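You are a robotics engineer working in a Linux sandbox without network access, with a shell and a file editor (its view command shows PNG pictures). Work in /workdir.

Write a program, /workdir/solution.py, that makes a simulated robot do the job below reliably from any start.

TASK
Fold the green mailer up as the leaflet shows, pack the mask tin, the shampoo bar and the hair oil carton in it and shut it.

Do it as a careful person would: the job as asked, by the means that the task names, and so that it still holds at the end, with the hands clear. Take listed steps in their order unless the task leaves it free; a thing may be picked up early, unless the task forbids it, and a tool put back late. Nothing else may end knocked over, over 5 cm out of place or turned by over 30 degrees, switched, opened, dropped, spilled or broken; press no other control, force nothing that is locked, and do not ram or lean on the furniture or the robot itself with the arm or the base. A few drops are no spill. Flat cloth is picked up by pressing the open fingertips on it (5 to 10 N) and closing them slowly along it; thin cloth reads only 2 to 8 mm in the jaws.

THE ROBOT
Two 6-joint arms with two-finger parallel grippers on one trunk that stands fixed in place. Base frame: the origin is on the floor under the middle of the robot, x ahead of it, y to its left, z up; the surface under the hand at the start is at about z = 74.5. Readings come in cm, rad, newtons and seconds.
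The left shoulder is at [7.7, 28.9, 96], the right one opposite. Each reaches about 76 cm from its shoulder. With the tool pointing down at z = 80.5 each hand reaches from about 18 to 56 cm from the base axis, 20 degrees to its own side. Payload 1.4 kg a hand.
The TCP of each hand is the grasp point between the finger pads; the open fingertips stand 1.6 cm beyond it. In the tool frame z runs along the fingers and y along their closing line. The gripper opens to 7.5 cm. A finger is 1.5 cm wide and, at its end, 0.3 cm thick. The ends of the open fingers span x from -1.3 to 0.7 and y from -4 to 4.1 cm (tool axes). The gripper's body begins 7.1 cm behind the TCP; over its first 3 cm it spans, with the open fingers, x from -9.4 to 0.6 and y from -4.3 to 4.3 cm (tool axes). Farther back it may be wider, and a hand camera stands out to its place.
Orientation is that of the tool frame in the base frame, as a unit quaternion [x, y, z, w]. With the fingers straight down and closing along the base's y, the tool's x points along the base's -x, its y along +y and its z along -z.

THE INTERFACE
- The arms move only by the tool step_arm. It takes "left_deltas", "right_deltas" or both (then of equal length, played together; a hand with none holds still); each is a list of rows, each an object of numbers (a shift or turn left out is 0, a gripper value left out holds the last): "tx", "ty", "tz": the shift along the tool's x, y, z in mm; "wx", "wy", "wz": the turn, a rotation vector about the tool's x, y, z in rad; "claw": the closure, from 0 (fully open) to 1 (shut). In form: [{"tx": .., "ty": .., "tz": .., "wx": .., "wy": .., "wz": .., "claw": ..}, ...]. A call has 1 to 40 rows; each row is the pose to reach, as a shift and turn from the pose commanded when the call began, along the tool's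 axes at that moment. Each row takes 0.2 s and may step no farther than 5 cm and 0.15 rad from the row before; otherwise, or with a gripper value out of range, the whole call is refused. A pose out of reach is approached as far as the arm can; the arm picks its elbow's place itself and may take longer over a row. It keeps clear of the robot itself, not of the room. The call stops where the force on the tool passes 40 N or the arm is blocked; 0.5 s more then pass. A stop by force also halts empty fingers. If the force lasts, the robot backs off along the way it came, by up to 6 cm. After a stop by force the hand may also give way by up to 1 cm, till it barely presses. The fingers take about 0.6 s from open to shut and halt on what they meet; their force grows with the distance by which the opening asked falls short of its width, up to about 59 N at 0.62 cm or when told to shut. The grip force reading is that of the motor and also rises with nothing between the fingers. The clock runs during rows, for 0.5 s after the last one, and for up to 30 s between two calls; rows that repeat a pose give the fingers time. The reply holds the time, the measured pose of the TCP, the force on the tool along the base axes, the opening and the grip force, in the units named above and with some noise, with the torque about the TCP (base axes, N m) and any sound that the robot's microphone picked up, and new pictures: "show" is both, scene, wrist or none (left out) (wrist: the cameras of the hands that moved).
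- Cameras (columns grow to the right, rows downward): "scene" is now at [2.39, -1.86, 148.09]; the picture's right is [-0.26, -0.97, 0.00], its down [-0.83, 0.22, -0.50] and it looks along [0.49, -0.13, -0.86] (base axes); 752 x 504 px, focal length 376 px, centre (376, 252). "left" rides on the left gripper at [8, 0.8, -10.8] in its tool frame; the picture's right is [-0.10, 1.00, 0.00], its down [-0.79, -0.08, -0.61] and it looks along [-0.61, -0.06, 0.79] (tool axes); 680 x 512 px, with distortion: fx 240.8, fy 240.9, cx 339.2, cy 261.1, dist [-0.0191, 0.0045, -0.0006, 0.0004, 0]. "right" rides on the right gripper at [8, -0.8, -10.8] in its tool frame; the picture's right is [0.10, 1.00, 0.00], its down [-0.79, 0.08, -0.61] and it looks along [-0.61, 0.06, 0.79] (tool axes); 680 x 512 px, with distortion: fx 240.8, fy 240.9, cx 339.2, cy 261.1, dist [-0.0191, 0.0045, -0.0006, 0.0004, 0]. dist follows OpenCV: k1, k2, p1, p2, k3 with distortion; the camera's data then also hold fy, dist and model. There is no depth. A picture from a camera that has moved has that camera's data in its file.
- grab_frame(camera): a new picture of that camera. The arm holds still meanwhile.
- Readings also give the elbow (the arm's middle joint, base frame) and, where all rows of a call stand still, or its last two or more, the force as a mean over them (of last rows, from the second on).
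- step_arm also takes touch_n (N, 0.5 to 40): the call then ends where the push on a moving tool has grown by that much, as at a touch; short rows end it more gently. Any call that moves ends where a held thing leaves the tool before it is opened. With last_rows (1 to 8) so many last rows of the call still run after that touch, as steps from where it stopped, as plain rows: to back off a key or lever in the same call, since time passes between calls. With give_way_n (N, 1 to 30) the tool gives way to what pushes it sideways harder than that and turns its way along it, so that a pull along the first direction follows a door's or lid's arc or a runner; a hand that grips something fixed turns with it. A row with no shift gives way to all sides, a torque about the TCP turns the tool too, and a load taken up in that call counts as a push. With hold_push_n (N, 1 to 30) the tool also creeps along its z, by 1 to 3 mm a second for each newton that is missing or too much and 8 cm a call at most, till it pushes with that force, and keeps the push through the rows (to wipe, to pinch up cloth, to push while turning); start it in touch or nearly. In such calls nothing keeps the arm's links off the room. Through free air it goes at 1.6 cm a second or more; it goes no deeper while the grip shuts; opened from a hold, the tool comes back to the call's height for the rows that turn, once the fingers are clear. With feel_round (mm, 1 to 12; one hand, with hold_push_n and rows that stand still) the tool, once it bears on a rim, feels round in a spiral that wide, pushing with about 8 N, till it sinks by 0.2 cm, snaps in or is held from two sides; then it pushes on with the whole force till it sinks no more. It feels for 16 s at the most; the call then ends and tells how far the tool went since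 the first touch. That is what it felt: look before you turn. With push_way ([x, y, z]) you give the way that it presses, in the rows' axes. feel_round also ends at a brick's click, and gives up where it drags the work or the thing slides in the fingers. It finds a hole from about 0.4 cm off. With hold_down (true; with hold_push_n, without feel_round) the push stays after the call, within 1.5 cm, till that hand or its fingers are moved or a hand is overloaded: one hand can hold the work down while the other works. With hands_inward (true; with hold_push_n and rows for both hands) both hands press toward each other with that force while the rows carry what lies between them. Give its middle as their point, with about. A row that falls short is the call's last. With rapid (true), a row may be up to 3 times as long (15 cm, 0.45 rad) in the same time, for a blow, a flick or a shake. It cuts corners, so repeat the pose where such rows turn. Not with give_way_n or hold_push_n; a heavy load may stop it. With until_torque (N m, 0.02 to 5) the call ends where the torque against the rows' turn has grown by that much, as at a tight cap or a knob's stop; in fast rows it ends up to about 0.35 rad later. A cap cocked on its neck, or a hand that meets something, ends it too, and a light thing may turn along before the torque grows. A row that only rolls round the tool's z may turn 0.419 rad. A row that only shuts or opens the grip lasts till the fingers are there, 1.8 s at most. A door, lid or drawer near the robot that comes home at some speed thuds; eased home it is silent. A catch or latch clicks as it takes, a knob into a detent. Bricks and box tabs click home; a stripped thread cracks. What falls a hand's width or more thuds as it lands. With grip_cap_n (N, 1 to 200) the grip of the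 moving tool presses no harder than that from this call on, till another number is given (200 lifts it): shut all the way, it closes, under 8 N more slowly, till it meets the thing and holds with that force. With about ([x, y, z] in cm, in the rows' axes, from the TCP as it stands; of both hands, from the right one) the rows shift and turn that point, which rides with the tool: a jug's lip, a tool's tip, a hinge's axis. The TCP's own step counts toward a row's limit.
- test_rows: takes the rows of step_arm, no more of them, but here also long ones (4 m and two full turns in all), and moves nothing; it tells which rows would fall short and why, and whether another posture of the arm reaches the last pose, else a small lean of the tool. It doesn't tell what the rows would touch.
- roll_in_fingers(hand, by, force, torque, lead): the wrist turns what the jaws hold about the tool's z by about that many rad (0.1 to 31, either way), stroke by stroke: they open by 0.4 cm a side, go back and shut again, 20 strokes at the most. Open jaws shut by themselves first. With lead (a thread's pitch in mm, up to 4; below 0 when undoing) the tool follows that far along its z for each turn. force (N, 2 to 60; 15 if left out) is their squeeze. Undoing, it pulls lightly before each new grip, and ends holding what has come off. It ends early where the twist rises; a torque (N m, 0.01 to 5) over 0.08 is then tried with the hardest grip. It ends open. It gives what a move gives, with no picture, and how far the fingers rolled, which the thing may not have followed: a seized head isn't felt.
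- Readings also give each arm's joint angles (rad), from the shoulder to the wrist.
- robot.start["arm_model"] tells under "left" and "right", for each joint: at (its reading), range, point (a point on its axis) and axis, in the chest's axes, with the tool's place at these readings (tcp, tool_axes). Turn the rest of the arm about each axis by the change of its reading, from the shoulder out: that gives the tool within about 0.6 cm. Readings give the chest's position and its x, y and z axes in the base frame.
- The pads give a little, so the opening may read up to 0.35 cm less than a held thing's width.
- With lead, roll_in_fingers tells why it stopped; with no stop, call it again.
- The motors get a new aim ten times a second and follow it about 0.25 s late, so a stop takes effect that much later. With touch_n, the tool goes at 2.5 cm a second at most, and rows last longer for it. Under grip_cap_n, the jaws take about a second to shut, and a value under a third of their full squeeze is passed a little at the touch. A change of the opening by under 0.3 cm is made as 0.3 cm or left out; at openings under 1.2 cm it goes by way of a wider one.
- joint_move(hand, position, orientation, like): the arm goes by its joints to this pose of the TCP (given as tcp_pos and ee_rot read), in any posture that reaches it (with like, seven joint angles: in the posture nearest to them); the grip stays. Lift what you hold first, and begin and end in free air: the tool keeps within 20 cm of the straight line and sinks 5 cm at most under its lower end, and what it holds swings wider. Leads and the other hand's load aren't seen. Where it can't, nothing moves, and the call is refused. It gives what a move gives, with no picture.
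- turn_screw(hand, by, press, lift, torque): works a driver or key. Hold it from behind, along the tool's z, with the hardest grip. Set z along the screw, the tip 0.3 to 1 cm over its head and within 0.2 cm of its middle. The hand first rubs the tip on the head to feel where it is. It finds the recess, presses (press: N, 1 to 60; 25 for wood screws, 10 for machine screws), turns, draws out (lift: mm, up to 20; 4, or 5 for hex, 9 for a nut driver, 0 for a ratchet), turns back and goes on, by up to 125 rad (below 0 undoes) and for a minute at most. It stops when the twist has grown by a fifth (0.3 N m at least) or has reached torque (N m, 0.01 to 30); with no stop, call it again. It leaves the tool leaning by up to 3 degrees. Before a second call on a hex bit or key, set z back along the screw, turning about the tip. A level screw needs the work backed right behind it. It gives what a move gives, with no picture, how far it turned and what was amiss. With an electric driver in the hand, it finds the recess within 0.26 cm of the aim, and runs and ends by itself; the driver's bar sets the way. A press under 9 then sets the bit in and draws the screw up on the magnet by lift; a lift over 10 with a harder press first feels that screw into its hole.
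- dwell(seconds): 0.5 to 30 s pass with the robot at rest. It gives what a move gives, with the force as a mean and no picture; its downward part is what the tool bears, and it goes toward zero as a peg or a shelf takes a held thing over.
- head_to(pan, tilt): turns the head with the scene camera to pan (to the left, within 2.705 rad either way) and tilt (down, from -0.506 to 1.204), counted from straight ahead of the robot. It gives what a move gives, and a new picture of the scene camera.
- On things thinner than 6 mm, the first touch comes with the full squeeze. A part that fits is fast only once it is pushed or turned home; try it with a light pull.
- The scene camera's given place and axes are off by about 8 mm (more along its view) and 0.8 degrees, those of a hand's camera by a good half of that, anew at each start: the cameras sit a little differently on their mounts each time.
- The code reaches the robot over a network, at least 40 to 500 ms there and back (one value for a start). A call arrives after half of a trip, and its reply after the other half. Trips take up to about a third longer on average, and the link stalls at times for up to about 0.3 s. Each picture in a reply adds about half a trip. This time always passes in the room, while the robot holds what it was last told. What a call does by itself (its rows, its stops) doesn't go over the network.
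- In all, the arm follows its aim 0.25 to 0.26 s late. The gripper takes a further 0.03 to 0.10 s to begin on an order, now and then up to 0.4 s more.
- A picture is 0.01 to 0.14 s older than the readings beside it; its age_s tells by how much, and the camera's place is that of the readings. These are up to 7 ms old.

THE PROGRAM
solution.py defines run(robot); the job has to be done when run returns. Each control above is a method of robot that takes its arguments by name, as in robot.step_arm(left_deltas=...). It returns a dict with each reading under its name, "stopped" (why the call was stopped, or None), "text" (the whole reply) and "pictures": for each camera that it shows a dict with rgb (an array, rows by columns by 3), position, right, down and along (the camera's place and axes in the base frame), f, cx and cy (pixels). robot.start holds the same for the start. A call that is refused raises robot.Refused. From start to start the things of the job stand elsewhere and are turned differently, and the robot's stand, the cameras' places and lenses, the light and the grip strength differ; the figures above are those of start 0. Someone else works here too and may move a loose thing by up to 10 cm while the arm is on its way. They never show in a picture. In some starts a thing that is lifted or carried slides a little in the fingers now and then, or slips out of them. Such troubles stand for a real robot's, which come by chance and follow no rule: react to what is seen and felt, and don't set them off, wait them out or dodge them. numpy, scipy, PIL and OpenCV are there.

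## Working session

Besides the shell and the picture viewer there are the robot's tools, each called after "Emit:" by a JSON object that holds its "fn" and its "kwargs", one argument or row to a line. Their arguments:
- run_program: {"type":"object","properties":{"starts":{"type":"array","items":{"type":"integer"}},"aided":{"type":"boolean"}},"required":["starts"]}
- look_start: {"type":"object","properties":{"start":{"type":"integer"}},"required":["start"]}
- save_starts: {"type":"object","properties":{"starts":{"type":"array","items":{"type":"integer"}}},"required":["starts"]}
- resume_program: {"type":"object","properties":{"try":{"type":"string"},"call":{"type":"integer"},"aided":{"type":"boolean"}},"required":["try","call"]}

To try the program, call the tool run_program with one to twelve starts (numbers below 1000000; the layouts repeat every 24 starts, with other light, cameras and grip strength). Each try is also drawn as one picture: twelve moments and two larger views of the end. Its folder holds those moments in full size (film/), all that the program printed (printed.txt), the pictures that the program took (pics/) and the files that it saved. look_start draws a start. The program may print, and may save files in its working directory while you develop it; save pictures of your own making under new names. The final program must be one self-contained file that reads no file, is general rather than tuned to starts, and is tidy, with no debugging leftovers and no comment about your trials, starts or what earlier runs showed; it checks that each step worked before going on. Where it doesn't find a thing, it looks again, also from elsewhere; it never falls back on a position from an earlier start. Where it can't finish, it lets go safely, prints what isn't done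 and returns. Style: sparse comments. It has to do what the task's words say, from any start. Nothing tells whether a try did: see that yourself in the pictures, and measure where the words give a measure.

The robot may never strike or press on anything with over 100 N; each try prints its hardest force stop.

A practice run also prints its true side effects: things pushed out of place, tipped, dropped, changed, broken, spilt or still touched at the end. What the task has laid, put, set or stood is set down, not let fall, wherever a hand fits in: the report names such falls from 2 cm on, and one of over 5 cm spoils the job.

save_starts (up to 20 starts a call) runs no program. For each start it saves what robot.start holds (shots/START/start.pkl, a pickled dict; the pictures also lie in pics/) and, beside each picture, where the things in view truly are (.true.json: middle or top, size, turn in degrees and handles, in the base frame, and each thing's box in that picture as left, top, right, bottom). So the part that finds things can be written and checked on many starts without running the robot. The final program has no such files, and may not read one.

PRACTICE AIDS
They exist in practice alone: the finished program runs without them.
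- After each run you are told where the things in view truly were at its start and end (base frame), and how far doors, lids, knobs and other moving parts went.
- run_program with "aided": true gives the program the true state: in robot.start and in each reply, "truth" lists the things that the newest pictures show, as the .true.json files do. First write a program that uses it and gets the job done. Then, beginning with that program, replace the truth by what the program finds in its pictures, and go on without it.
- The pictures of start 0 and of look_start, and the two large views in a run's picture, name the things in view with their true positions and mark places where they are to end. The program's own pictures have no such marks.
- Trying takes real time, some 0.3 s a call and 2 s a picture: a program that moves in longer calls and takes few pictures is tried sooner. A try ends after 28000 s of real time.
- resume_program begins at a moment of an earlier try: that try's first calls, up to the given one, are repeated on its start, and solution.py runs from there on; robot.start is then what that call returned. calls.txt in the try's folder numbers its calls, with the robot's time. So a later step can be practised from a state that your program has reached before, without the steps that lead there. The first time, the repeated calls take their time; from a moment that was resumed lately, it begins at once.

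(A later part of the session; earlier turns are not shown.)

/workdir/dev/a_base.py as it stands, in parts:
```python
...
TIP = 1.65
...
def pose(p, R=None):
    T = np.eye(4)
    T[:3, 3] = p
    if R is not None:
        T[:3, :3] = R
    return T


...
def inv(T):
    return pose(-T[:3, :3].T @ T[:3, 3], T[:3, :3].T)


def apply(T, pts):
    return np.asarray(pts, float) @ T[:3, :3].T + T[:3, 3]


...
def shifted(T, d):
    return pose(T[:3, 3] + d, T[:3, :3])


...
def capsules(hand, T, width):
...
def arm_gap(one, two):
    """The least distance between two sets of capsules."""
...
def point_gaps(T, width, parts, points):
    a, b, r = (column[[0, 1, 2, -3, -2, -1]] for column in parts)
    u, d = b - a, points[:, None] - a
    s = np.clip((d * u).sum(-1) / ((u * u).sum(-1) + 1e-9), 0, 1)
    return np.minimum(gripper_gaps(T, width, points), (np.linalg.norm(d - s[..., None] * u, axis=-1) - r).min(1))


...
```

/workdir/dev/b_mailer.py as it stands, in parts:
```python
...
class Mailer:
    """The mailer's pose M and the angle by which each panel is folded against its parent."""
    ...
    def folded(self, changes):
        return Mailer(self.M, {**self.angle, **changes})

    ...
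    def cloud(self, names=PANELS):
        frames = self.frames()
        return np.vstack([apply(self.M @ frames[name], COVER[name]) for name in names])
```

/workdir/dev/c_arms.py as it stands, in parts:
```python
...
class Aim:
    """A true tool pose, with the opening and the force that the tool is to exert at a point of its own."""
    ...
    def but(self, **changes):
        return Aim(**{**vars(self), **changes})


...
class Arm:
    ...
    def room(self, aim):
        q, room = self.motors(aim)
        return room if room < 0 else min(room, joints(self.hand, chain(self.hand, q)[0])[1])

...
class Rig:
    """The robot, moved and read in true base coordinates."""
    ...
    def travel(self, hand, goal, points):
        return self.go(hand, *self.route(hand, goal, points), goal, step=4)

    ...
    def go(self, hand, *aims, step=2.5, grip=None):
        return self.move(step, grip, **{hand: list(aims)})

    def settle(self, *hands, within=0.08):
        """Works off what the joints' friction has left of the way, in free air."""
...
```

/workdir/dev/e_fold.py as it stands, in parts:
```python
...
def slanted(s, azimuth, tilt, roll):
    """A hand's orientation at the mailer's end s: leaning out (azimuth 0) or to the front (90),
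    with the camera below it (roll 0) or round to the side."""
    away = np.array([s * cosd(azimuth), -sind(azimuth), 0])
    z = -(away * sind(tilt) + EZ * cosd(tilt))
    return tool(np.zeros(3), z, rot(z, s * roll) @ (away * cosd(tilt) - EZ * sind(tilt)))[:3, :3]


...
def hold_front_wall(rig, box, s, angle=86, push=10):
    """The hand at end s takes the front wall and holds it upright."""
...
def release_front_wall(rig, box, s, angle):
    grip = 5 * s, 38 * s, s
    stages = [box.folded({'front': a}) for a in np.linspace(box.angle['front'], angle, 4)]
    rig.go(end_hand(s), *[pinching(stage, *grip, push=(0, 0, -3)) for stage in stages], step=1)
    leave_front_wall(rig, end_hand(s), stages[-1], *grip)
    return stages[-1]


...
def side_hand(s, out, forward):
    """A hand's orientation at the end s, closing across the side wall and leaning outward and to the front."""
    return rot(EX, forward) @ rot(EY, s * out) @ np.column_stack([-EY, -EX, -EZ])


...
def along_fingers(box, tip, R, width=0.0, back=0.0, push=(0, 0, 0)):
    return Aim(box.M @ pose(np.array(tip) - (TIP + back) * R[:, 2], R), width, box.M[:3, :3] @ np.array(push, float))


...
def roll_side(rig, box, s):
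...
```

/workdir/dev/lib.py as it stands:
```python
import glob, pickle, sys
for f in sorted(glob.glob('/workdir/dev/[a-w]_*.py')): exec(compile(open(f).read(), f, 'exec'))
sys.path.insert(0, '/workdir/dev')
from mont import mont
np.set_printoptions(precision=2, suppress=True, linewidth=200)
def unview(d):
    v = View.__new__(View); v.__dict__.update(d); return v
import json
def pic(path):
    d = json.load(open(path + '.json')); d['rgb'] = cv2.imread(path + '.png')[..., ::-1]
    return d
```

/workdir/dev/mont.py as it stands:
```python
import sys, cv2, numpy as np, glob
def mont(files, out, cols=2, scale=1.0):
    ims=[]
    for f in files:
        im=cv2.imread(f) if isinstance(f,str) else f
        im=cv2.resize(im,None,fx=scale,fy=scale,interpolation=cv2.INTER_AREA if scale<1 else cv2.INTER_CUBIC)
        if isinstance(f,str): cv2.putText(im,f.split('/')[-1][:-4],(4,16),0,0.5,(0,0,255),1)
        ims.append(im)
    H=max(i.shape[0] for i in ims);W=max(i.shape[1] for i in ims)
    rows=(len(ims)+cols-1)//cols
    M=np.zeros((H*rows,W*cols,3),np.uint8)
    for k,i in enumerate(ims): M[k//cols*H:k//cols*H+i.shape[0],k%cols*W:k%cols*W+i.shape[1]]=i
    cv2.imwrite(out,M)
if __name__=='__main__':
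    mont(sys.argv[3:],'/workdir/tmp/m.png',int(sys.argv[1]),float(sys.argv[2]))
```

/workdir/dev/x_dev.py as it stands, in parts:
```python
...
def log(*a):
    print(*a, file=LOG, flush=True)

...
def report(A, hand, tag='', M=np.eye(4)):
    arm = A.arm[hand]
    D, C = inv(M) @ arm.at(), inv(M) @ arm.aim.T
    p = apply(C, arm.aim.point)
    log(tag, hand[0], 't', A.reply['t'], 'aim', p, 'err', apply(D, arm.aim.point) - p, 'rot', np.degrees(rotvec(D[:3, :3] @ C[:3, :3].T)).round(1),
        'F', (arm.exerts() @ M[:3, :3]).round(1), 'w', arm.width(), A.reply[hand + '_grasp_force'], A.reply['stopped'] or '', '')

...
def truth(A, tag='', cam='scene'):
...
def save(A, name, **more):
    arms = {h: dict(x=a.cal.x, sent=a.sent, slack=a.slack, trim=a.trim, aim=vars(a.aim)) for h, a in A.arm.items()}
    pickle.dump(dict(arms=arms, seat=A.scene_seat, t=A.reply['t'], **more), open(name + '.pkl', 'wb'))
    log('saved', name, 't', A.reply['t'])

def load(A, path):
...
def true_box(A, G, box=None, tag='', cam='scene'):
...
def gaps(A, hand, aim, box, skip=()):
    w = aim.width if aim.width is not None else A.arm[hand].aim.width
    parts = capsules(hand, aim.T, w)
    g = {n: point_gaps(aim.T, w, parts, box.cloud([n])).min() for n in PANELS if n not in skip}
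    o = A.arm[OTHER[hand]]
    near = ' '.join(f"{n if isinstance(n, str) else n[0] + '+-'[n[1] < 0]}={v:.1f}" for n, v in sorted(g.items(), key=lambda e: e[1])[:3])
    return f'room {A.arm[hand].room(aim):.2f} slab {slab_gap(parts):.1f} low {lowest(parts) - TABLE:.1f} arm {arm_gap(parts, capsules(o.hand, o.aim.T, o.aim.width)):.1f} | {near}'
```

```bash
cd /workdir; cat dev/b_view.py dev/d_calib.py; cat mk.sh dry lg dev/off.py
```

```text
# ---------------------------------------------------------------- pictures

class View:
    """A picture with its camera: T takes camera axes (right, down, along) into the base frame."""

    def __init__(self, pic):
        self.rgb = np.asarray(pic['rgb'])
        U, _, V = np.linalg.svd(np.column_stack([pic['right'], pic['down'], pic['along']]))
        self.T = self.given = pose(pic['position'], U @ V)
        self.f = np.array([pic['f'], pic.get('fy', pic['f'])])
        self.c = np.array([pic['cx'], pic['cy']])
        self.dist = np.array(pic.get('dist', np.zeros(5)), float)
        im = self.rgb.astype(np.float32)
        self.green = im[..., 1] - im[..., 0]
        self.tint = self.green / (im.sum(2) + 30)

    def pixels(self, P):
        z = np.maximum(P[..., 2], 1e-3)
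        x, y = np.clip(P[..., 0] / z, -2.2, 2.2), np.clip(P[..., 1] / z, -2.2, 2.2)
        k1, k2, p1, p2, k3 = self.dist
        r2 = x * x + y * y
        g = 1 + r2 * (k1 + r2 * (k2 + r2 * k3))
        return np.stack([x * g + 2 * p1 * x * y + p2 * (r2 + 2 * x * x),
                         y * g + p1 * (r2 + 2 * y * y) + 2 * p2 * x * y], -1) * self.f + self.c

    def project(self, pts):
        return self.pixels(apply(inv(self.T), pts))

    def rays(self, uv):
        K = np.array([[self.f[0], 0, self.c[0]], [0, self.f[1], self.c[1]], [0, 0, 1]])
        xy = cv2.undistortPoints(np.asarray(uv, float).reshape(-1, 1, 2), K, self.dist).reshape(-1, 2)
        return np.c_[xy, np.ones(len(xy))] @ self.T[:3, :3].T

    def on_level(self, uv, z):
        d = self.rays(uv)
        return self.T[:3, 3] + d * ((z - self.T[2, 3]) / d[:, 2:])

    def sample(self, image, pts):
        uv = self.project(pts).astype(np.float32)
        return cv2.remap(image, uv[..., 0], uv[..., 1], cv2.INTER_LINEAR)


# ---------------------------------------------------------------- the flat blank

RIGHT_HALF = [
    [(1.2, -11.95), (9.3, -11.95)], [(9.8, -11.68), (12.14, -11.68), (14.77, -10.2), (14.77, -6.5)],
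    [(14.9, -5.82), (16.0, -5.82)], [(16.9, -5.39), (23, -5.1), (23, -4.2)], [(23, -1.8), (23, 1.8)],
    [(23, 4.2), (23, 5.1), (16.9, 5.39)], [(16, 5.82), (14.9, 5.82)],
    [(14.77, 6.5), (14.77, 10.2), (12.14, 11.68), (10.3, 11.68)],
    [(10, 12.55), (11, 13.11), (12, 13.99), (13, 15.18), (14.14, 16.91), (14.14, 20.46), (9, 22.28)],
    [(8.28, 23.3), (8.28, 26.47), (8.11, 27.33), (7.62, 28.06), (6.89, 28.55), (6.03, 28.72), (0, 28.72)]]
SILHOUETTE = np.vstack([np.vstack(RIGHT_HALF), np.vstack(RIGHT_HALF)[::-1] * [-1, 1]])


def blank_outline():
    pts, ways = [], []
    for run in RIGHT_HALF:
        for a, b in zip(np.array(run), np.array(run[1:])):
            n = int(np.ceil(np.linalg.norm(b - a) / 0.3))
            pts += list(a + (np.arange(n)[:, None] + 0.5) / n * (b - a))
            ways += [unit([(b - a)[1], (a - b)[0]])] * n
    pts, ways = np.c_[pts, np.full(len(pts), HALF_BOARD)], np.c_[ways, np.zeros(len(ways))]
    return np.r_[pts, pts * [-1, 1, 1]], np.r_[ways, ways * [-1, 1, 1]]


def outline_hits(view, C, reach):
    """Where green turns to wood across the outline, for the mailer at C in camera axes."""
    P, N = blank_outline()
    uv = view.pixels(apply(C, P))
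    t = view.pixels(apply(C, P + 0.05 * np.cross(EZ, N))) - uv
    n = t[:, ::-1] * [1, -1] / (np.linalg.norm(t, axis=1, keepdims=True) + 1e-9)
    n *= np.sign(((view.pixels(apply(C, P + 0.05 * N)) - uv) * n).sum(1, keepdims=True))
    s = np.arange(-reach - 4, reach + 4.01, 0.5)
    Q = (uv[:, None] + s[None, :, None] * n[:, None]).T[::-1]
    green, tint = (map_coordinates(im, Q, order=1, cval=np.nan).T for im in (view.green, view.tint))
    drop = -gaussian_filter1d(np.nan_to_num(green), 1.5, axis=1, order=1)
    score = np.zeros_like(drop)
    score[:, 8:-8] = (tint[:, :-16] > 0.06) & (tint[:, 16:] < -0.025)
    score *= drop * (1 - 0.5 * np.abs(s) / (reach + 4))
    i, k = np.arange(len(P)), np.clip(score.argmax(1), 1, len(s) - 2)
    a, b, c = drop[i, k - 1], drop[i, k], drop[i, k + 1]
    off = s[k] + 0.5 * np.clip(0.5 * (a - c) / (a - 2 * b + c - 1e-9), -1, 1)
    good = (score[i, k] > 1.2) & (apply(C, P)[:, 2] > 2)
    return P[good], (uv + off[:, None] * n)[good], n[good]


def fit_blank(view, M, reaches=(40, 25, 15, 8, 5, 3, 3)):
    """The flat blank's pose in camera axes, refined from M, and that fit's information matrix; or None."""
    C = inv(view.T) @ M
    for reach in reaches:
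        P, hits, n = outline_hits(view, C, reach)
        if len(P) < 80:
            return None
        for _ in range(3):
            def misses(x):
                return ((view.pixels(apply(small(x) @ C, P)) - hits) * n).sum(1)
            r = misses(np.zeros(6))
            J = np.array([(misses(1e-4 * e) - r) / 1e-4 for e in np.eye(6)]).T
            w = 1 / (1 + (r / max(0.6, reach / 4)) ** 2)
            H = J.T @ (J * w[:, None])
            C = small(-np.linalg.solve(H + np.diag([1, 1, 1, 0.12, 0.12, 0.12]) * (reach / 3) ** 2, J.T @ (w * r))) @ C
    return (C, H) if np.mean(np.abs(r) < 0.7) > 0.8 else None


def search_blank(view):
    """The flat blank's rough pose, from its silhouette at any heading; or None."""
    cell = 0.5
    ys, xs = np.meshgrid(np.arange(-75, 75, cell), np.arange(-15, 110, cell))
    tint = view.sample(view.tint, np.stack([xs, ys, np.full_like(xs, TABLE)], -1))
    votes = (tint > 0.06).astype(np.float32) - (tint < -0.04)
    half, best = 62, (0, None)
    for yaw in range(0, 360, 3):
        shape = np.zeros((2 * half + 1, 2 * half + 1), np.uint8)
        corners = SILHOUETTE @ rot(EZ, yaw)[:2, :2].T / cell + half
        cv2.fillPoly(shape, [np.round(corners[:, ::-1] * 16).astype(np.int32)], 1, shift=4)
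        _, score, _, (j, i) = cv2.minMaxLoc(cv2.matchTemplate(votes, shape.astype(np.float32), cv2.TM_CCORR))
        if score / shape.sum() > best[0]:
            spot = [xs[i + half, j + half], ys[i + half, j + half], TABLE + HALF_BOARD]
            best = score / shape.sum(), pose(spot, rot(EZ, yaw))
    return best[1] if best[0] > 0.6 else None


# ---------------------------------------------------------------- calibration on the flat blank

def lying(x, y, yaw, z=0.0):
    return pose([x, y, TABLE + HALF_BOARD + z], rot(EZ, yaw))


def solve_calibration(cals, sightings, fingers, M):
    """Fits both arms and the blank's place to the hand cameras' sightings of the blank and of their own fingers."""
    data = {}
    for hand in HANDS:
        rows = []
        for view, C, H in sightings[hand]:
            q = joints(hand, view.read)[0]
            spread = np.linalg.inv(H) * 0.4 ** 2 + np.diag([0.05] * 3 + [0.09] * 3) ** 2
            rows.append((q, weight_torques(hand, q), view.slack, inv(view.read) @ view.given, C, np.linalg.inv(np.linalg.cholesky(spread))))
        data[hand] = [np.array(column) for column in zip(*rows)]

    def misses(x):
        cals['left'].x, cals['right'].x = x[:24], x[24:48]
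        out = [(x[:48] - np.tile(Calibration.PRIOR, 2)) / np.tile(Calibration.SPREAD, 2)]
        for hand, cal in cals.items():
            q, torques, slack, mount, C, weigh = data[hand]
            tips, pixels = fingers[hand]
            E = C @ inv(lying(*x[48:])) @ cal.stand() @ chain(hand, q + cal.slip(torques, slack))[0] @ mount @ cal.seat()
            out.append((weigh @ np.c_[E[:, :3, 3], np.degrees(rotvec(E[:, :3, :3]))][..., None]).ravel())
            out.append((sightings[hand][0][0].pixels(apply(inv(mount[0] @ cal.seat()), tips)) - pixels).ravel() / 0.5)
        return np.concatenate(out)

    x = np.r_[cals['left'].x, cals['right'].x, M[:2, 3], heading(M)]
    for k in range(12):
        r = misses(x)
        J = np.array([(misses(x + 1e-5 * e) - r) / 1e-5 for e in np.eye(len(x))]).T
        w = (1 + (r / (30 if k < 3 else 2.5)) ** 2) ** -0.5
        x = x - np.linalg.lstsq(J * w[:, None], r * w, rcond=None)[0]
    return lying(*x[48:]), np.median(np.abs(misses(x)[48:]))


def finger_ends(width):
    return np.array([[0.58, -width / 2 - 0.18, 1.58], [0.58, width / 2 + 0.18, 1.58]])


def fingertip_pixels(light, guess):
    """The end of each dark finger near its guessed pixel, in a picture of brightness."""
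    found = []
    for u, v in np.round(guess).astype(int):
        patch = cv2.resize(light[v - 30:v + 40, u - 35:u + 35].astype(np.float32), None, fx=6, fy=6, interpolation=cv2.INTER_CUBIC)
        dark, bright = np.percentile(patch, 5), np.median(patch[:120])
        for _ in range(2):
            _, labels = cv2.connectedComponents((patch < (dark + bright) / 2).astype(np.uint8))
            rows, cols = np.nonzero(labels == np.bincount(labels[-1], labels[-1] > 0).argmax())
            top, col = rows.min(), cols[rows < rows.min() + 9].mean()
            bright = np.median(patch[max(0, top - 30):max(1, top - 10), max(0, int(col) - 20):int(col) + 20])
        found.append([u - 35 + (col + 0.5) / 6 - 0.5, v - 30 + top / 6 - 0.5])
    return np.array(found)


def viewpoints(rig, hand, M):
    """Varied poses above the blank from which the hand's camera sees much of it."""
    s, arm, rng = SIDE[hand], rig.arm[hand], np.random.default_rng(0)
    view = rig.look(hand)
    mount, outline = inv(arm.at()) @ view.T, apply(M, blank_outline()[0])
    for k in range(3000):
        if k % 3:
            R = rot(EZ, -s * rng.uniform(-40, 120)) @ rot(EY, rng.uniform(-45, 25)) @ rot(EX, rng.uniform(-40, 40)) @ DOWN
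        else:
            R = rot(EX, -s * rng.uniform(30, 55)) @ rot(EZ, -s * rng.uniform(-90, 110)) @ DOWN
        T = pose([rng.uniform(32, 52), s * rng.uniform(-12, 24), rng.uniform(82, 90)], R)
        P = apply(inv(T @ mount), outline)
        uv = view.pixels(P)
        seen = (P[:, 2] > 4) & (np.linalg.norm(P, axis=1) < 38) & (uv > 15).all(1) & (uv < [665, 330]).all(1)
        if seen.mean() > 0.4 and arm.room(Aim(T)) > 0.1 and gap(T, arm.aim.T)[1] > 25 and rig.clear(hand, [T], floor=TABLE + 4.5):
            yield T


def calibrate(rig, M, count=14):
    """Calibrates both arms on the flat blank, which lies near M, and returns its pose."""
    sightings, fingers = {h: [] for h in HANDS}, {}
    for hand in HANDS:
        for _, T in zip(range(3 * count), viewpoints(rig, hand, M)):
            arrived = rig.go(hand, Aim(T, 7.5), step=4)
            view = rig.look(hand)
            fit = fit_blank(view, M)
            if arrived and fit:
                sightings[hand].append((view, *fit))
            if len(sightings[hand]) == count:
                break
        rig.park(hand)
        if len(sightings[hand]) < count // 2:
            raise Trouble('the hand cameras do not see the mailer')
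        view, tips = sightings[hand][0][0], finger_ends(rig.arm[hand].width())
        light = np.percentile([seen[0].rgb.max(2) for seen in sightings[hand]], 75, axis=0)
        fingers[hand] = tips, fingertip_pixels(light, view.pixels(apply(inv(view.given) @ view.read, tips)))
    M, miss = solve_calibration({h: rig.arm[h].cal for h in HANDS}, sightings, fingers, M)
    log('calibration', M[:2, 3], heading(M), miss, [len(v) for v in sightings.values()], *['\n%s' % rig.arm[h].cal.x for h in HANDS])
    for arm in rig.arm.values():
        arm.aim = Aim(arm.at(), arm.aim.width)
    return M
#!/bin/sh
cd /workdir; cat dev/[a-w]_*.py dev/x_dev.py dev/$1.py > solution.py
#!/usr/bin/env python3
# dry-runs solution.py against a stand-in robot that just follows its rows
import os, sys, pickle
os.chdir('/workdir/tmp')
src = open('/workdir/solution.py').read()
exec(compile(src, '/workdir/solution.py', 'exec'))
class Fake:
    def __init__(s):
        s.start = s.r = dict(pickle.load(open('/workdir/shots/6/start.pkl', 'rb')))
    def step_arm(s, **k):
        for h in HANDS:
            if h + '_deltas' in k:
                row = k[h + '_deltas'][-1]
                s.put(h, read_pose(s.r, h) @ small(np.r_[np.array([row[c] for c in ('tx', 'ty', 'tz')]) / 10, np.degrees([row[c] for c in ('wx', 'wy', 'wz')])]))
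                s.r[h + '_width'] = 7.5 * (1 - row['claw'])
        s.r['t'] += 0.5 + 0.2 * len(next(v for v in k.values() if isinstance(v, list)))
        s.r['stopped'] = None
        return s.r
    def put(s, h, T): s.r[h + '_tcp_pos'], s.r[h + '_ee_rot'] = T[:3, 3], Rot.from_matrix(T[:3, :3]).as_quat()
    def dwell(s, **k): return s.r
    def grab_frame(s, **k): return s.r
R = Fake(); _load = load
def load(A, path):
    d = _load(A, path)
    for h in HANDS: R.put(h, A.arm[h].sent)
    return d
def true_box(A, G, box=None, *a, **k): return box
def save(*a, **k): pass
run(R)
print('dry ok', R.r['t'])
#!/bin/sh
cat $(ls -d /workdir/runs/*/ | tail -1)log.txt
# offline stand-in: a rig with nominal arms, no robot
import os, time
exec(open('/workdir/dev/lib.py').read())
os.chdir('/workdir/tmp'); exec(open('/workdir/dev/x_dev.py').read()); log = print
class Fake:
    start = pickle.load(open('/workdir/shots/6/start.pkl', 'rb'))
A = Rig(Fake)
def put(hand, aim): A.arm[hand].aim = aim
for h in HANDS: put(h, Aim(pose([30, 34 * SIDE[h], 95], DOWN), 7.5))
```

```bash
cd /workdir; python3 dev/mont.py 2 1 runs/041_start6/pics/258_left.png runs/041_start6/pics/262_left.png; ls runs/040_start6/pics | tr '\n' ' '; cut -c1-240 runs/040_start6/log.txt | tail -24
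```

```text
207_scene.json 207_scene.png 211_left.json 211_left.png 218_right.json 218_right.png 221_right.json 221_right.png 226_right.json 226_right.png 232_right.json 232_right.png 235_left.json 235_left.png 239_left.json 239_left.png 243_left.json 243_left.png 245_left.json 245_left.png 247_left.json 247_left.png 249_left.json 249_left.png 251_left.json 251_left.png back l t 447.4 aim [-9.84  2.65  3.25] err [ 0.01 -0.04 -0.13] rot [-0.2 -0.1  0.1] F [-0.2 -0.4  0.7] w 0.23 53.1  
    up (44.0, -0.9, 74.6, -92.0, 0) BW=90 FW=59 LBE=88 LFE=98 RBE=85 TF=1
ears r t 459.3 aim [9.5 0.6 1. ] err [-0.07 -0.02  0.17] rot [ 0.4 -0.5  0.6] F [-0.3  0.5 -1.4] w 0.23 53.3  
    ears (44.0, -1.0, 74.7, -92.0, 0) BW=90 LBE=88 LFE=98 RBE=86 RFE=87
    let go BW=90 LBE=84 LFE=98 RBE=87 RFE=87
front l t 477.4 aim [-5.   -5.38  2.59] err [0.29 0.24 0.19] rot [ 2.  -0.6 -1.5] F [-1.2 -0.3 -4.1] w 0.23 53.3  
    front (44.1, -1.3, 74.7, -94.0, 1) BW=89 FW=92 LBE=83 LFE=98 RBE=91 RFE=91
clamped r t 484.7 aim [9.5 0.6 1. ] err [-0.25  0.16  0.28] rot [ 1.  -0.1  0.4] F [-0.1  0.1 -1.4] w 0.23 52.6  
    clamped (44.1, -1.0, 74.8, -92.0, 2) BW=89 FW=92 LBE=83 LFE=98 RBE=90 RFE=90
saved clamped t 484.7
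    rolled (44.0, -1.2, 75.4, -93.0, 4) BW=89 FW=92 RBE=90 RFE=90 ROW=4
outer l t 505.6 aim [-8.06 -0.5  11.61] err [ 0.03 -0.14 -0.2 ] rot [-0.3 -0.  -0.2] F [ 1.  -0.2 -0.2] w 0.38 0.0  
    outer (43.9, -1.3, 74.6, -93.0, 0) FW=92 LBE=90 LFE=98 LIW=10 LOW=90 LWT=12 RBE=91 RFE=91 ROW=1
upper l t 510.7 aim [-4.45 -0.5   7.2 ] err [ 0.39 -0.73 -0.4 ] rot [-1.3 -0.3 -0.8] F [-0.7  0.6 -2.6] w 7.11 0.4  
    upper (44.0, -1.4, 74.6, -93.0, 0) FW=92 LBE=90 LFE=98 LIW=24 LOW=90 LWT=69 RBE=90 RFE=90 ROW=1
upper l t 513.3 aim [-5.3  -0.5   3.62] err [0.31 0.18 0.33] rot [ 0.6 -0.5  0. ] F [-1.   0.6 -2.3] w 4.94 0.2  
    upper FW=91 LBE=90 LFE=98 LIW=59 LOW=90 LWT=69 RBE=90 RFE=90 ROW=1
upper l t 514.8 aim [-6.38 -0.5   2.16] err [0.52 0.48 0.95] rot [ 1.5 -1.2 -0.2] F [ 0.4  1.5 -3.1] w 3.46 0.7  
    upper FW=91 LBE=90 LFE=98 LIW=78 LOW=90 LWT=69 RBE=90 RFE=90 ROW=1
upper l t 516.1 aim [-6.85 -0.5   1.69] err [0.55 0.61 0.89] rot [ 1.6 -1.1 -0.2] F [ 0.2  1.  -2.6] w 2.47 1.4  
    upper FW=91 LBE=90 LFE=95 LIW=92 LOW=90 LWT=69 RBE=90 RFE=90 ROW=1
upper l t 517.8 aim [-7.35 -0.5   1.43] err [0.44 0.67 0.83] rot [ 1.5 -1.5 -0. ] F [-0.2  0.2 -1.4] w 1.48 1.0  
    upper (44.0, -1.4, 74.6, -94.0, 0) FW=91 LBE=90 LFE=90 LIW=103 LOW=90 LWT=70 RBE=90 RFE=90 ROW=1
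saved rolled t 517.8
```

View /workdir/tmp/m.png

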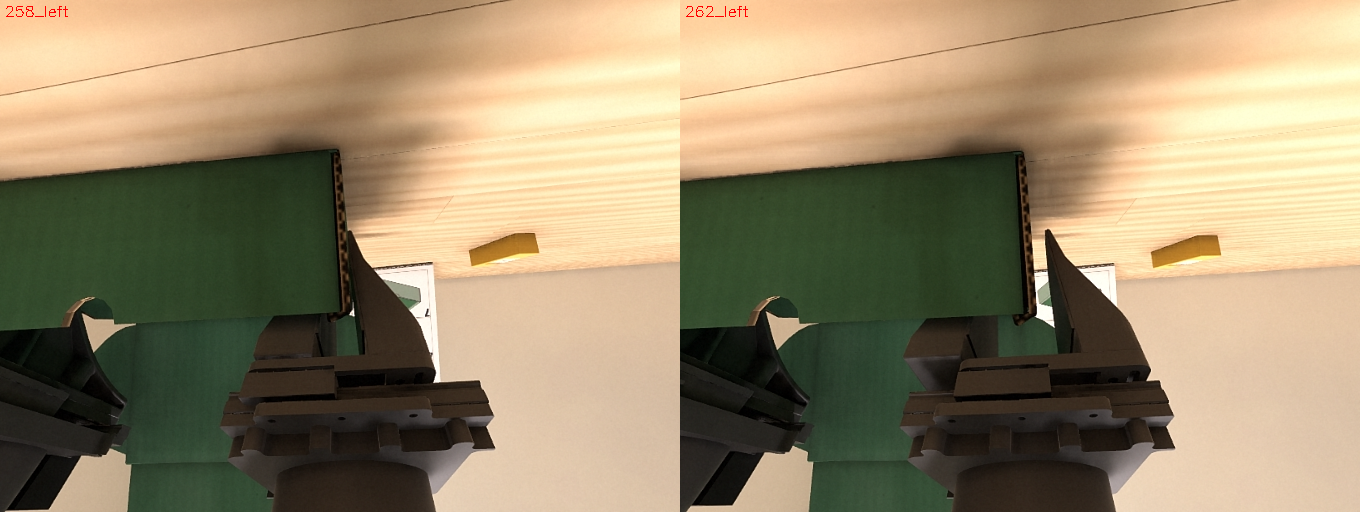

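```bash
cd /workdir; grep -n "484\.\|477\." runs/040_start6/calls.txt | cut -c1-120
cat > dev/e1.py <<'E'


def run(robot):
    A = Rig(robot)
    d = load(A, '040_start6/clamped'); G = d['G']
    box = Mailer(d['M'], d['angle'])
    box = true_box(A, G, box, 'start')
    log(box.angle)
    box = box.folded({'front': 92, 'back': 89})
    A.go('right', A.arm['right'].aim, grip=6)
    box = hold_front_wall(A, box, -1, 84, 3)
    report(A, 'left', 'front', box.M); truth(A, 'front', 'right')
    A.go('right', A.arm['right'].aim, grip=200)
    box = release_front_wall(A, box, -1, 88)
    truth(A, 'released', 'right')
    save(A, 'clamped', G=G, M=box.M, angle=box.angle)
    roll_side(A, box, -1)
    save(A, 'rolled', G=G, M=box.M, angle=box.angle)
    def clamp(width=0, z=1.6, push=0): return along_fingers(box, (-9.48, -0.5, z), side_hand(-1, 0, 40), width, push=(0, 0, -push))
    for w, push in ((1.1, 0), (0.9, 0), (0, 0)):
        A.go('left', clamp(w, push=push), step=0.5); report(A, 'left', f'{w} {push}', box.M); truth(A, '', 'left')
    A.go('left', clamp(), clamp(3), step=0.5); truth(A, 'open', 'left')
E
./mk.sh e1; ./dry
```

```text
178:178 477.4 s step_arm
179:179 477.6 s grab_frame
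183:183 484.7 s step_arm
184:184 484.9 s grab_frame
dry ok 37.20000000000001
```

Emit:
{"fn": "resume_program", "kwargs": {
  "try": "040_start6",
  "call": 184,
  "aided": true
}}

```text
start 6: the program ran to its end; ended at 548 s after 40 calls; force stops 0; side effects: mailer right front ear is still touched; mailer right back ear is still touched; mailer left inner is still touched; mailer front is still touched; picture: runs/042_start6/film.png
truly, at the start (base frame, cm): green mailer middle [44.0, -8.5, 74.6], turned -1.0 degrees; mask tin middle [52.8, -29.9, 75.7], turned -41.0 degrees; green mailer inside top [44.0, -8.1, 74.8], turned -1.0 degrees; shampoo bar middle [34.7, 27.6, 75.5], turned -108.0 degrees; hair oil carton middle [59.1, 24.8, 75.6], turned -104.0 degrees; green mailer left lid wing middle [33.1, 9.1, 74.6], turned to 0.0 degrees (shut 90.0, open 0.0); green mailer left back ear middle [32.0, 0.3, 74.6], turned to 0.0 degrees (shut 90.0, open 0.0); green mailer tuck flap middle [44.2, 17.2, 74.6], turned to -0.0 degrees (shut 90.0, open 0.0); green mailer lid middle [44.1, 9.0, 74.6], turned to -0.0 degrees (shut 90.0, open 0.0); green mailer left front ear middle [31.9, -17.0, 74.6], turned to -0.0 degrees (shut 90.0, open 0.0); green mailer left outer wall middle [31.0, -8.4, 74.6], turned to -0.0 degrees (shut 90.0, open 0.0); green mailer left wall top middle [27.5, -8.3, 74.6], turned to 0.0 degrees (shut 90.0, open 0.0); green mailer left inner wall middle [24.0, -8.3, 74.6], turned to 0.0 degrees (shut 90.0, open 0.0); green mailer back wall middle [44.0, 0.3, 74.6], turned to -0.0 degrees (shut 90.0, open 0.0); green mailer front wall middle [43.9, -17.3, 74.6], turned to 0.0 degrees (shut 90.0, open 0.0); green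 mailer right lid wing middle [55.1, 8.9, 74.6], turned to 0.0 degrees (shut 90.0, open 0.0)
truly, at the end (base frame, cm): green mailer middle [44.5, -1.4, 74.6], turned -94.0 degrees; mask tin middle [52.8, -29.9, 75.7], turned -41.0 degrees; green mailer inside top [44.9, -1.4, 74.8], turned -94.0 degrees; shampoo bar middle [34.7, 27.6, 75.5], turned -108.0 degrees; hair oil carton middle [59.1, 24.8, 75.6], turned -104.0 degrees; green mailer left front ear middle [41.8, 8.3, 77.8], turned to 89.4 degrees (shut 90.0, open 0.0); green mailer left outer wall middle [45.2, 8.5, 77.8], turned to 89.0 degrees (shut 90.0, open 0.0); green mailer left inner wall middle [45.1, 7.2, 78.1], turned to 95.2 degrees (shut 90.0, open 0.0); green mailer right front ear middle [40.5, -10.6, 77.8], turned to 90.5 degrees (shut 90.0, open 0.0); green mailer right back ear middle [47.2, -11.1, 77.8], turned to 90.6 degrees (shut 90.0, open 0.0); green mailer left wall top middle [45.1, 8.2, 81.1], turned to 72.3 degrees (shut 90.0, open 0.0); green mailer right outer wall middle [43.7, -14.4, 74.7], turned to 0.7 degrees (shut 90.0, open 0.0); green mailer right wall top middle [43.4, -17.8, 74.7], turned to 0.0 degrees (shut 90.0, open 0.0); green mailer front wall middle [38.6, -1.0, 77.8], turned to 85.8 degrees (shut 90.0, open 0.0); green mailer right inner wall middle [43.2, -21.3, 74.8], turned to -0.0 degrees (shut 90.0, open 0.0); green mailer back wall middle [50.3, -1.8, 77.8], turned to 87.1 degrees (shut 90.0, open 0.0)
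truly, parts that move: green mailer left lid wing turns from 90 (shut) to 0 (open) degrees: 0 at the start, -0.1 to 0 on the way, -0.1 at the end; green mailer left back ear turns from 90 (shut) to 0 (open) degrees: 0 at the start, 0 to 90 on the way, 89.4 at the end; green mailer tuck flap turns from 90 (shut) to 0 (open) degrees: -0 at the start, -0 to 0.6 on the way, 0.6 at the end; green mailer lid turns from 90 (shut) to 0 (open) degrees: -0 at the start, -0.1 to 0.1 on the way, -0.1 at the end; green mailer left front ear turns from 90 (shut) to 0 (open) degrees: -0 at the start, -0 to 98 on the way, 89.4 at the end; green mailer left outer wall turns from 90 (shut) to 0 (open) degrees: -0 at the start, -0 to 90.4 on the way, 89 at the end; green mailer left wall top turns from 90 (shut) to 0 (open) degrees: 0 at the start, 0 to 97.5 on the way, 72.3 at the end; green mailer left inner wall turns from 90 (shut) to 0 (open) degrees: 0 at the start, 0 to 108.5 on the way, 95.2 at the end
```

```bash
cd /workdir; ./lg | cut -c1-220
```

```text
EXTRA 484.9 taken 
    start (44.1, -1.0, 74.8, -92.0, 2) BW=89 FW=92 LBE=83 LFE=98 RBE=90 RFE=90
{'base': 0.0, 'front': 91.6, 'back': 88.7, 'lid': -0.0, 'tuck': 0.7, ('front ear', 1): 89.7, ('back ear', 1): 89.6, ('outer', 1): 0.2, ('top', 1): -0.1, ('inner', 1): -0.0, ('wing', 1): -0.0, ('front ear', -1): 97.8, ('b
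front l t 492.4 aim [-5.   -5.92  2.59] err [0.12 0.08 0.05] rot [-0.5 -0.3  0.3] F [ 0.6  0.7 -4.4] w 0.23 53.0  
    front (44.0, -1.0, 74.7, -92.0, 1) BW=87 FW=85 LBE=83 LFE=98 RBE=89 RFE=90
    released (44.1, -1.1, 74.7, -93.0, 0) BW=87 FW=86 LBE=83 LFE=98 RBE=90 RFE=90
saved clamped t 499.7
    rolled (44.2, -1.2, 75.3, -93.0, 4) BW=87 FW=86 RBE=90 RFE=90 ROW=4
outer l t 520.3 aim [-8.06 -0.5  11.61] err [ 0.04 -0.29 -0.08] rot [-0.7  0.1 -0.3] F [ 2.   0.9 -1.1] w 0.38 0.0  
    outer (44.3, -1.2, 74.7, -93.0, 0) FW=86 LBE=90 LFE=98 LIW=10 LOW=90 LWT=11 RBE=92 RFE=92 ROW=1
upper l t 525.4 aim [-4.45 -0.5   7.2 ] err [-0.22 -0.77 -0.79] rot [-1.5  0.9 -0.8] F [-0.5 -0.2 -1.5] w 7.11 0.6  
    upper (44.3, -1.2, 74.6, -93.0, 0) FW=86 LBE=89 LFE=98 LIW=11 LOW=85 LWT=90 RBE=89 RFE=89 ROW=1
upper l t 527.9 aim [-5.3  -0.5   3.62] err [-0.08  0.02  0.13] rot [0.5 0.  0.2] F [-0.8  0.2 -1.9] w 4.9 1.0  
    upper FW=86 LBE=89 LFE=89 LIW=55 LOW=86 LWT=78 RBE=89 RFE=89 ROW=1
upper l t 529.9 aim [-6.38 -0.5   2.16] err [0.46 0.25 0.48] rot [ 1.1 -1.  -0.3] F [-0.2  0.4 -1.4] w 3.46 0.8  
    upper FW=86 LBE=89 LFE=89 LIW=52 LOW=89 LWT=97 RBE=89 RFE=89 ROW=1
upper l t 531.7 aim [-6.85 -0.5   1.69] err [0.49 0.35 0.67] rot [ 1.2 -1.2 -0.4] F [-0.2  0.6 -1.7] w 2.43 1.0  
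    upper FW=86 LBE=89 LFE=89 LIW=64 LOW=89 LWT=98 RBE=89 RFE=89 ROW=1
upper l t 533.5 aim [-7.35 -0.5   1.43] err [0.82 0.62 1.01] rot [ 1.8 -1.9 -0.2] F [-0.3  0.9 -2.4] w 1.79 17.3  
    upper (44.4, -1.3, 74.6, -94.0, 0) FW=86 LBE=90 LFE=90 LIW=90 LOW=90 LWT=78 RBE=90 RFE=90 ROW=1
saved rolled t 533.5
STOP 535.5 stopped in row 1 (left hand): the held thing left the tool; the commanded pose is now the measured one
1.1 0 l t 538.7 aim [-9.48 -0.5   1.6 ] err [0.45 0.41 0.54] rot [ 0.8 -0.9 -0.3] F [-0.2  0.5 -1.1] w 1.14 2.5  
     (44.4, -1.4, 74.7, -94.0, 0) FW=86 LBE=90 LFE=90 LIW=108 LOW=90 LWT=70 RBE=90 RFE=90 ROW=1
STOP 541.3 stopped in row 1 (left hand): the held thing left the tool; the commanded pose is now the measured one
0.9 0 l t 544.4 aim [-9.48 -0.5   1.6 ] err [0.31 0.44 0.5 ] rot [ 0.9 -0.2 -1. ] F [ 0.2  0.6 -1.7] w 0.84 52.8  
     (44.5, -1.4, 74.6, -94.0, 0) FW=86 LBE=90 LFE=90 LIW=108 LOW=90 LWT=72 RBE=91 RFE=90 ROW=1
0 0 l t 545.6 aim [-9.48 -0.5   1.6 ] err [0.34 0.43 0.5 ] rot [ 0.9 -0.2 -1. ] F [ 0.2  0.6 -1.7] w 0.84 53.5  
     FW=86 LBE=90 LFE=90 LIW=108 LOW=90 LWT=72 RBE=91 RFE=90 ROW=1
    open FW=86 LBE=89 LFE=89 LIW=95 LOW=89 LWT=72 RBE=91 RFE=90 ROW=1
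```

```bash
cd /workdir
grep -n " 53[2-9]\.\| 499\.\| 500\." runs/042_start6/calls.txt | cut -c1-120
cat > dev/e1.py <<'E'


def run(robot):
    A = Rig(robot)
    d = load(A, '042_start6/rolled'); G = d['G']
    box = Mailer(d['M'], d['angle'])
    box = true_box(A, G, box, 'start', 'left')
    box = box.folded({('top', -1): 75, ('inner', -1): 105, ('outer', -1): 90})
    def clamp(width=0, z=1.6, push=0): return along_fingers(box, (-9.48, -1.5, z), side_hand(-1, 0, 45), width, push=(0, 0, -push))
    A.go('left', clamp(1.3), step=0.5); truth(A, '', 'left')
    A.go('right', A.arm['right'].aim.but(width=3, push=(0, 0, 0)))
    aim = A.arm['right'].aim
    A.go('right', aim.but(T=shifted(aim.T, -9 * aim.T[:3, 2])), step=1.5)
    box = true_box(A, G, box, 'free', 'scene')
    best = []
    for az, tilt, roll in product((0, -20, -40, -60), (20, 30, 40, 50), (0, 90, 180, 270)):
        R = slanted(1, az, tilt, roll)
        aim = along_fingers(box, (-9.2, 3.5, 6.7), R)
        o = A.arm['left']
        parts = capsules('right', aim.T, 0)
        best.append((min(arm_gap(parts, capsules('left', o.aim.T, 1)), 20 * A.arm['right'].room(aim), point_gaps(aim.T, 0, parts, box.cloud(['lid', 'back', 'tuck', ('wing', -1)])).min() + 1), az, tilt, roll))
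    best.sort(reverse=True); log(best[:6])
    R = slanted(1, *best[0][1:])
    def press(z, F=0): return along_fingers(box, (-9.25, 3.5, z), R, push=(0, 0, -F))
    A.travel('right', press(8), box.cloud())
    A.settle('right')
    A.go('right', press(6.7), press(6.7, 4), step=0.5)
    report(A, 'right', 'touch', box.M); truth(A, '', 'right')
    A.go('left', clamp(1.0), step=0.5); truth(A, '', 'left')
    for F in (10, 18, 26):
        A.go('right', press(6.6, F), step=0.5); report(A, 'right', F, box.M); report(A, 'left', F, box.M); truth(A, '', 'right')
    A.go('left', clamp(0), step=0.5); truth(A, 'shut', 'right')
    A.go('left', clamp(3), step=0.3); truth(A, 'open', 'right')
    A.go('right', press(6.6), press(9), step=0.7); truth(A, 'off', 'right')
E
./mk.sh e1; ./dry; cat tmp/log.txt | cut -c1-250 | head
```

```text
195:195 499.7 s step_arm
196:196 499.9 s grab_frame
213:213 533.5 s step_arm
214:214 533.6 s grab_frame
215:215 535.5 s step_arm
216:216 538.7 s step_arm
217:217 538.9 s grab_frame
     
[(np.float64(-0.41642154843701995), 0, 30, 0), (np.float64(-0.8373886894655191), 0, 40, 90), (np.float64(-0.8435059129884597), 0, 50, 90), (np.float64(-0.8750683434142843), 0, 30, 90), (np.float64(-0.8790284720956743), -20, 40, 180), (np.float64(-1.0Traceback (most recent call last):
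  File "/workdir/./dry", line 29, in <module>
    run(R)
    ~~~^^^
  File "/workdir/solution.py", line 1142, in run
    A.travel('right', press(8), box.cloud())
    ~~~~~~~~^^^^^^^^^^^^^^^^^^^^^^^^^^^^^^^^
  File "/workdir/solution.py", line 592, in travel
    return self.go(hand, *self.route(hand, goal, points), goal, step=4)
                          ~~~~~~~~~~^^^^^^^^^^^^^^^^^^^^
  File "/workdir/solution.py", line 577, in route
    raise Trouble(f'there is no free way for the {hand} hand')
Trouble: there is no free way for the right hand
```

```bash
cd /workdir; cat > dev/e1.py <<'E'


def run(robot):
    A = Rig(robot)
    d = load(A, '042_start6/rolled'); G = d['G']
    box = Mailer(d['M'], d['angle'])
    box = true_box(A, G, box, 'start', 'left')
    box = box.folded({('top', -1): 75, ('inner', -1): 105, ('outer', -1): 90})
    R = side_hand(-1, 0, 46)
    def palm(z, width, F=0, y=-3.6):
        p = np.array([0.6, 0, -7.1])
        return Aim(box.M @ pose(np.array([-9.48, y, z]) - R @ p, R), width, (0, 0, -F), p)
    log(gaps(A, 'left', palm(6.5, 1), box), apply(inv(box.M) @ palm(6.5, 1).T, [0, 0, TIP]))
    A.go('left', palm(7.5, 2, y=-5), palm(7.5, 2), step=0.7); report(A, 'left', 'over', box.M); truth(A, '', 'left')
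    A.settle('left')
    A.go('left', palm(7.5, 1.2), step=0.5); report(A, 'left', 'near', box.M); truth(A, '', 'left')
    for z, F in ((6.7, 3), (6.6, 10), (6.5, 18), (6.5, 26)):
        A.go('left', palm(z, 1.2, F), step=0.5); report(A, 'left', F, box.M); truth(A, '', 'left')
    for w in (0.9, 0, 1.5, 3):
        A.go('left', palm(6.5, w, 26), step=0.3); report(A, 'left', w, box.M); truth(A, '', 'left')
    A.go('left', palm(6.5, 3), palm(7.5, 3), step=0.7); truth(A, 'off', 'left')
E
./mk.sh e1; ./dry; cat tmp/log.txt | cut -c1-250 | head -3
```

```text
dry ok 21.800000000000004
room 0.92 slab 15.2 low 0.6 arm 5.3 | front ear-=-0.2 back ear-=-0.1 inner-=0.1 [-9.48  3.11  0.85]
over l t 1.7000000000000002 aim [-7.26  3.11  1.85] err [-0.2   0.02 -0.28] rot [-0.5  0.2 -0.1] F [-0.4 -1.2  1.8] w 1.9999999999999996 0.1  
     
```

Emit:
{"fn": "resume_program", "kwargs": {
  "try": "042_start6",
  "call": 214,
  "aided": true
}}

```text
start 6: the program ran to its end; ended at 576 s after 27 calls; force stops 1, the hardest at 40 N; side effects: mailer right front ear is still touched; mailer right back ear is still touched; mailer left roll is still touched; picture: runs/043_start6/film.png
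truly, at the start (base frame, cm): green mailer middle [44.0, -8.5, 74.6], turned -1.0 degrees; mask tin middle [52.8, -29.9, 75.7], turned -41.0 degrees; green mailer inside top [44.0, -8.1, 74.8], turned -1.0 degrees; shampoo bar middle [34.7, 27.6, 75.5], turned -108.0 degrees; hair oil carton middle [59.1, 24.8, 75.6], turned -104.0 degrees; green mailer left lid wing middle [33.1, 9.1, 74.6], turned to 0.0 degrees (shut 90.0, open 0.0); green mailer left back ear middle [32.0, 0.3, 74.6], turned to 0.0 degrees (shut 90.0, open 0.0); green mailer tuck flap middle [44.2, 17.2, 74.6], turned to -0.0 degrees (shut 90.0, open 0.0); green mailer lid middle [44.1, 9.0, 74.6], turned to -0.0 degrees (shut 90.0, open 0.0); green mailer left front ear middle [31.9, -17.0, 74.6], turned to -0.0 degrees (shut 90.0, open 0.0); green mailer left outer wall middle [31.0, -8.4, 74.6], turned to -0.0 degrees (shut 90.0, open 0.0); green mailer left wall top middle [27.5, -8.3, 74.6], turned to 0.0 degrees (shut 90.0, open 0.0); green mailer left inner wall middle [24.0, -8.3, 74.6], turned to 0.0 degrees (shut 90.0, open 0.0); green mailer back wall middle [44.0, 0.3, 74.6], turned to -0.0 degrees (shut 90.0, open 0.0); green mailer front wall middle [43.9, -17.3, 74.6], turned to 0.0 degrees (shut 90.0, open 0.0); green mailer right lid wing middle [55.1, 8.9, 74.6], turned to 0.0 degrees (shut 90.0, open 0.0)
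truly, at the end (base frame, cm): green mailer middle [44.8, -1.4, 74.7], turned -95.0 degrees; mask tin middle [52.8, -29.9, 75.7], turned -41.0 degrees; green mailer inside top [45.2, -1.4, 74.8], turned -95.0 degrees; shampoo bar middle [34.7, 27.6, 75.5], turned -108.0 degrees; hair oil carton middle [59.1, 24.8, 75.6], turned -104.0 degrees; green mailer left outer wall middle [45.6, 8.5, 77.8], turned to 89.5 degrees (shut 90.0, open 0.0); green mailer left inner wall middle [45.5, 7.8, 77.8], turned to 88.6 degrees (shut 90.0, open 0.0); green mailer right front ear middle [40.6, -10.5, 77.9], turned to 89.5 degrees (shut 90.0, open 0.0); green mailer right back ear middle [47.2, -11.1, 77.9], turned to 89.8 degrees (shut 90.0, open 0.0); green mailer left wall top middle [45.6, 8.2, 80.9], turned to 90.7 degrees (shut 90.0, open 0.0); green mailer right outer wall middle [43.6, -14.3, 74.8], turned to 0.7 degrees (shut 90.0, open 0.0); green mailer left front ear middle [42.2, 8.4, 77.8], turned to 89.5 degrees (shut 90.0, open 0.0); green mailer right wall top middle [43.3, -17.8, 74.8], turned to -0.0 degrees (shut 90.0, open 0.0); green mailer back wall middle [50.6, -1.9, 77.8], turned to 86.7 degrees (shut 90.0, open 0.0); green mailer right inner wall middle [43.0, -21.2, 74.9], turned to -0.1 degrees (shut 90.0, open 0.0); green mailer left lid wing middle [52.0, 9.1, 86.5], turned to -0.1 degrees (shut 90.0, open 0.0)
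truly, parts that move: green mailer left lid wing turns from 90 (shut) to 0 (open) degrees: 0 at the start, -0.1 to 0 on the way, -0.1 at the end; green mailer left back ear turns from 90 (shut) to 0 (open) degrees: 0 at the start, 0 to 90 on the way, 89.5 at the end; green mailer tuck flap turns from 90 (shut) to 0 (open) degrees: -0 at the start, -0 to -0 on the way, -0 at the end; green mailer lid turns from 90 (shut) to 0 (open) degrees: -0 at the start, -0.1 to -0 on the way, -0.1 at the end; green mailer left front ear turns from 90 (shut) to 0 (open) degrees: -0 at the start, -0 to 97.8 on the way, 89.5 at the end; green mailer left outer wall turns from 90 (shut) to 0 (open) degrees: -0 at the start, -0 to 90.4 on the way, 89.5 at the end; green mailer left wall top turns from 90 (shut) to 0 (open) degrees: 0 at the start, 0 to 97.5 on the way, 90.7 at the end; green mailer left inner wall turns from 90 (shut) to 0 (open) degrees: 0 at the start, 0 to 110 on the way, 88.6 at the end
```

```bash
cd /workdir; ./lg | cut -c1-220
```

```text
EXTRA 533.6 taken 
    start (44.4, -1.3, 74.6, -94.0, 0) FW=86 LBE=90 LFE=90 LIW=90 LOW=90 LWT=78 RBE=90 RFE=90 ROW=1
room 0.94 slab 15.7 low 0.6 arm 5.3 | inner-=0.1 top-=0.1 outer-=0.2 [-9.48  3.11  0.85]
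over l t 536.3 aim [-7.26  3.11  1.85] err [ 0.42 -0.21 -0.08] rot [-0.5 -0.3 -0.6] F [-0.3  0.8 -0.3] w 1.86 0.3  
     (44.6, -1.4, 74.7, -95.0, 0) BW=87 LBE=89 LFE=89 LIW=95 LOW=89 LWT=76 RBE=90 RFE=90 ROW=1
near l t 540.9 aim [-7.26  3.11  1.85] err [0.11 0.02 0.  ] rot [-0.1 -0.3 -0.2] F [-0.4 -0.5  0.7] w 1.29 5.3  
     BW=87 LBE=90 LFE=90 LIW=105 LOW=90 LWT=70 RBE=90 RFE=90 ROW=1
3 l t 543.1 aim [-9.48 -3.6   6.7 ] err [ 0.13 -0.04  0.57] rot [ 0.6 -0.5 -0.3] F [ 0.6  2.4 -6.5] w 1.29 5.8  
     (44.6, -1.4, 74.6, -95.0, 0) BW=87 LBE=90 LFE=90 LIW=106 LOW=90 LWT=70 RBE=90 RFE=90 ROW=1
10 l t 546.0 aim [-9.48 -3.6   6.6 ] err [0.21 0.06 0.63] rot [ 0.5 -0.4 -0.3] F [  0.9   3.2 -13.7] w 1.29 4.8  
     BW=87 LBE=90 LFE=90 LIW=106 LOW=90 LWT=70 RBE=90 RFE=90 ROW=1
18 l t 549.2 aim [-9.48 -3.6   6.5 ] err [0.34 0.17 0.66] rot [ 1.1 -0.6 -0.3] F [  0.8   3.  -21.6] w 1.25 4.2  
     BW=87 LBE=90 LFE=90 LIW=106 LOW=90 LWT=70 RBE=90 RFE=89 ROW=1
26 l t 552.0 aim [-9.48 -3.6   6.5 ] err [ 0.27 -0.15  0.16] rot [ 0.4 -0.3 -0.3] F [  0.1   2.1 -27.8] w 1.25 3.5  
     BW=87 LBE=90 LFE=90 LIW=106 LOW=90 LWT=70 RBE=90 RFE=89 ROW=1
0.9 l t 553.3 aim [-9.48 -3.6   6.5 ] err [ 0.26 -0.15  0.16] rot [ 0.4 -0.3 -0.3] F [  0.1   2.1 -27.8] w 1.14 16.6  
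     BW=87 LBE=90 LFE=90 LIW=108 LOW=90 LWT=69 RBE=90 RFE=89 ROW=1
EXTRA 554.5 stops so far 1, the hardest at 40 N
STOP 554.5 stopped in row 2 (left hand): the force on the tool passed its limit at 40 N (the readings are from after the stop); the commanded pose is now the measured one
0 l t 554.5 aim [-9.36  3.72  1.96] err [0. 0. 0.] rot [0. 0. 0.] F [ 1.4 -1.1  0.4] w 0.87 41.5 stopped in row 2 (left hand): the force on the tool passed its limit at 40 N (the readings are from after the stop); the co
     (45.1, -1.6, 74.8, -95.0, 1) BW=87 LBE=90 LFE=90 LIW=110 LOW=90 LWT=70 RBE=91 RFE=91 ROW=1
EXTRA 564.5 heard click, click
EXTRA 564.5 stops so far 1, the hardest at 40 N
EXTRA 567.7 stops so far 1, the hardest at 40 N
1.5 l t 567.7 aim [-9.48 -3.6   6.5 ] err [ 0.36  0.06 -0.1 ] rot [ 0.5 -0.9 -0.4] F [ -0.8  -0.2 -24.7] w 1.41 0.0  
     (44.9, -1.4, 74.7, -96.0, 0) BW=87 LBE=90 LFE=90 LIW=89 LOW=90 LWT=91 RBE=90 RFE=89 ROW=1
EXTRA 569.9 stops so far 1, the hardest at 40 N
3 l t 569.9 aim [-9.48 -3.6   6.5 ] err [ 0.94  0.07 -0.09] rot [ 0.7 -2.2 -1.1] F [ -2.1  -0.2 -24. ] w 2.96 0.0  
     BW=87 LBE=90 LFE=89 LIW=89 LOW=90 LWT=91 RBE=90 RFE=89 ROW=1
EXTRA 575.7 stops so far 1, the hardest at 40 N
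    off (44.8, -1.4, 74.7, -95.0, 0) BW=87 LBE=90 LFE=90 LIW=89 LOW=90 LWT=91 RBE=90 RFE=90 ROW=1
```

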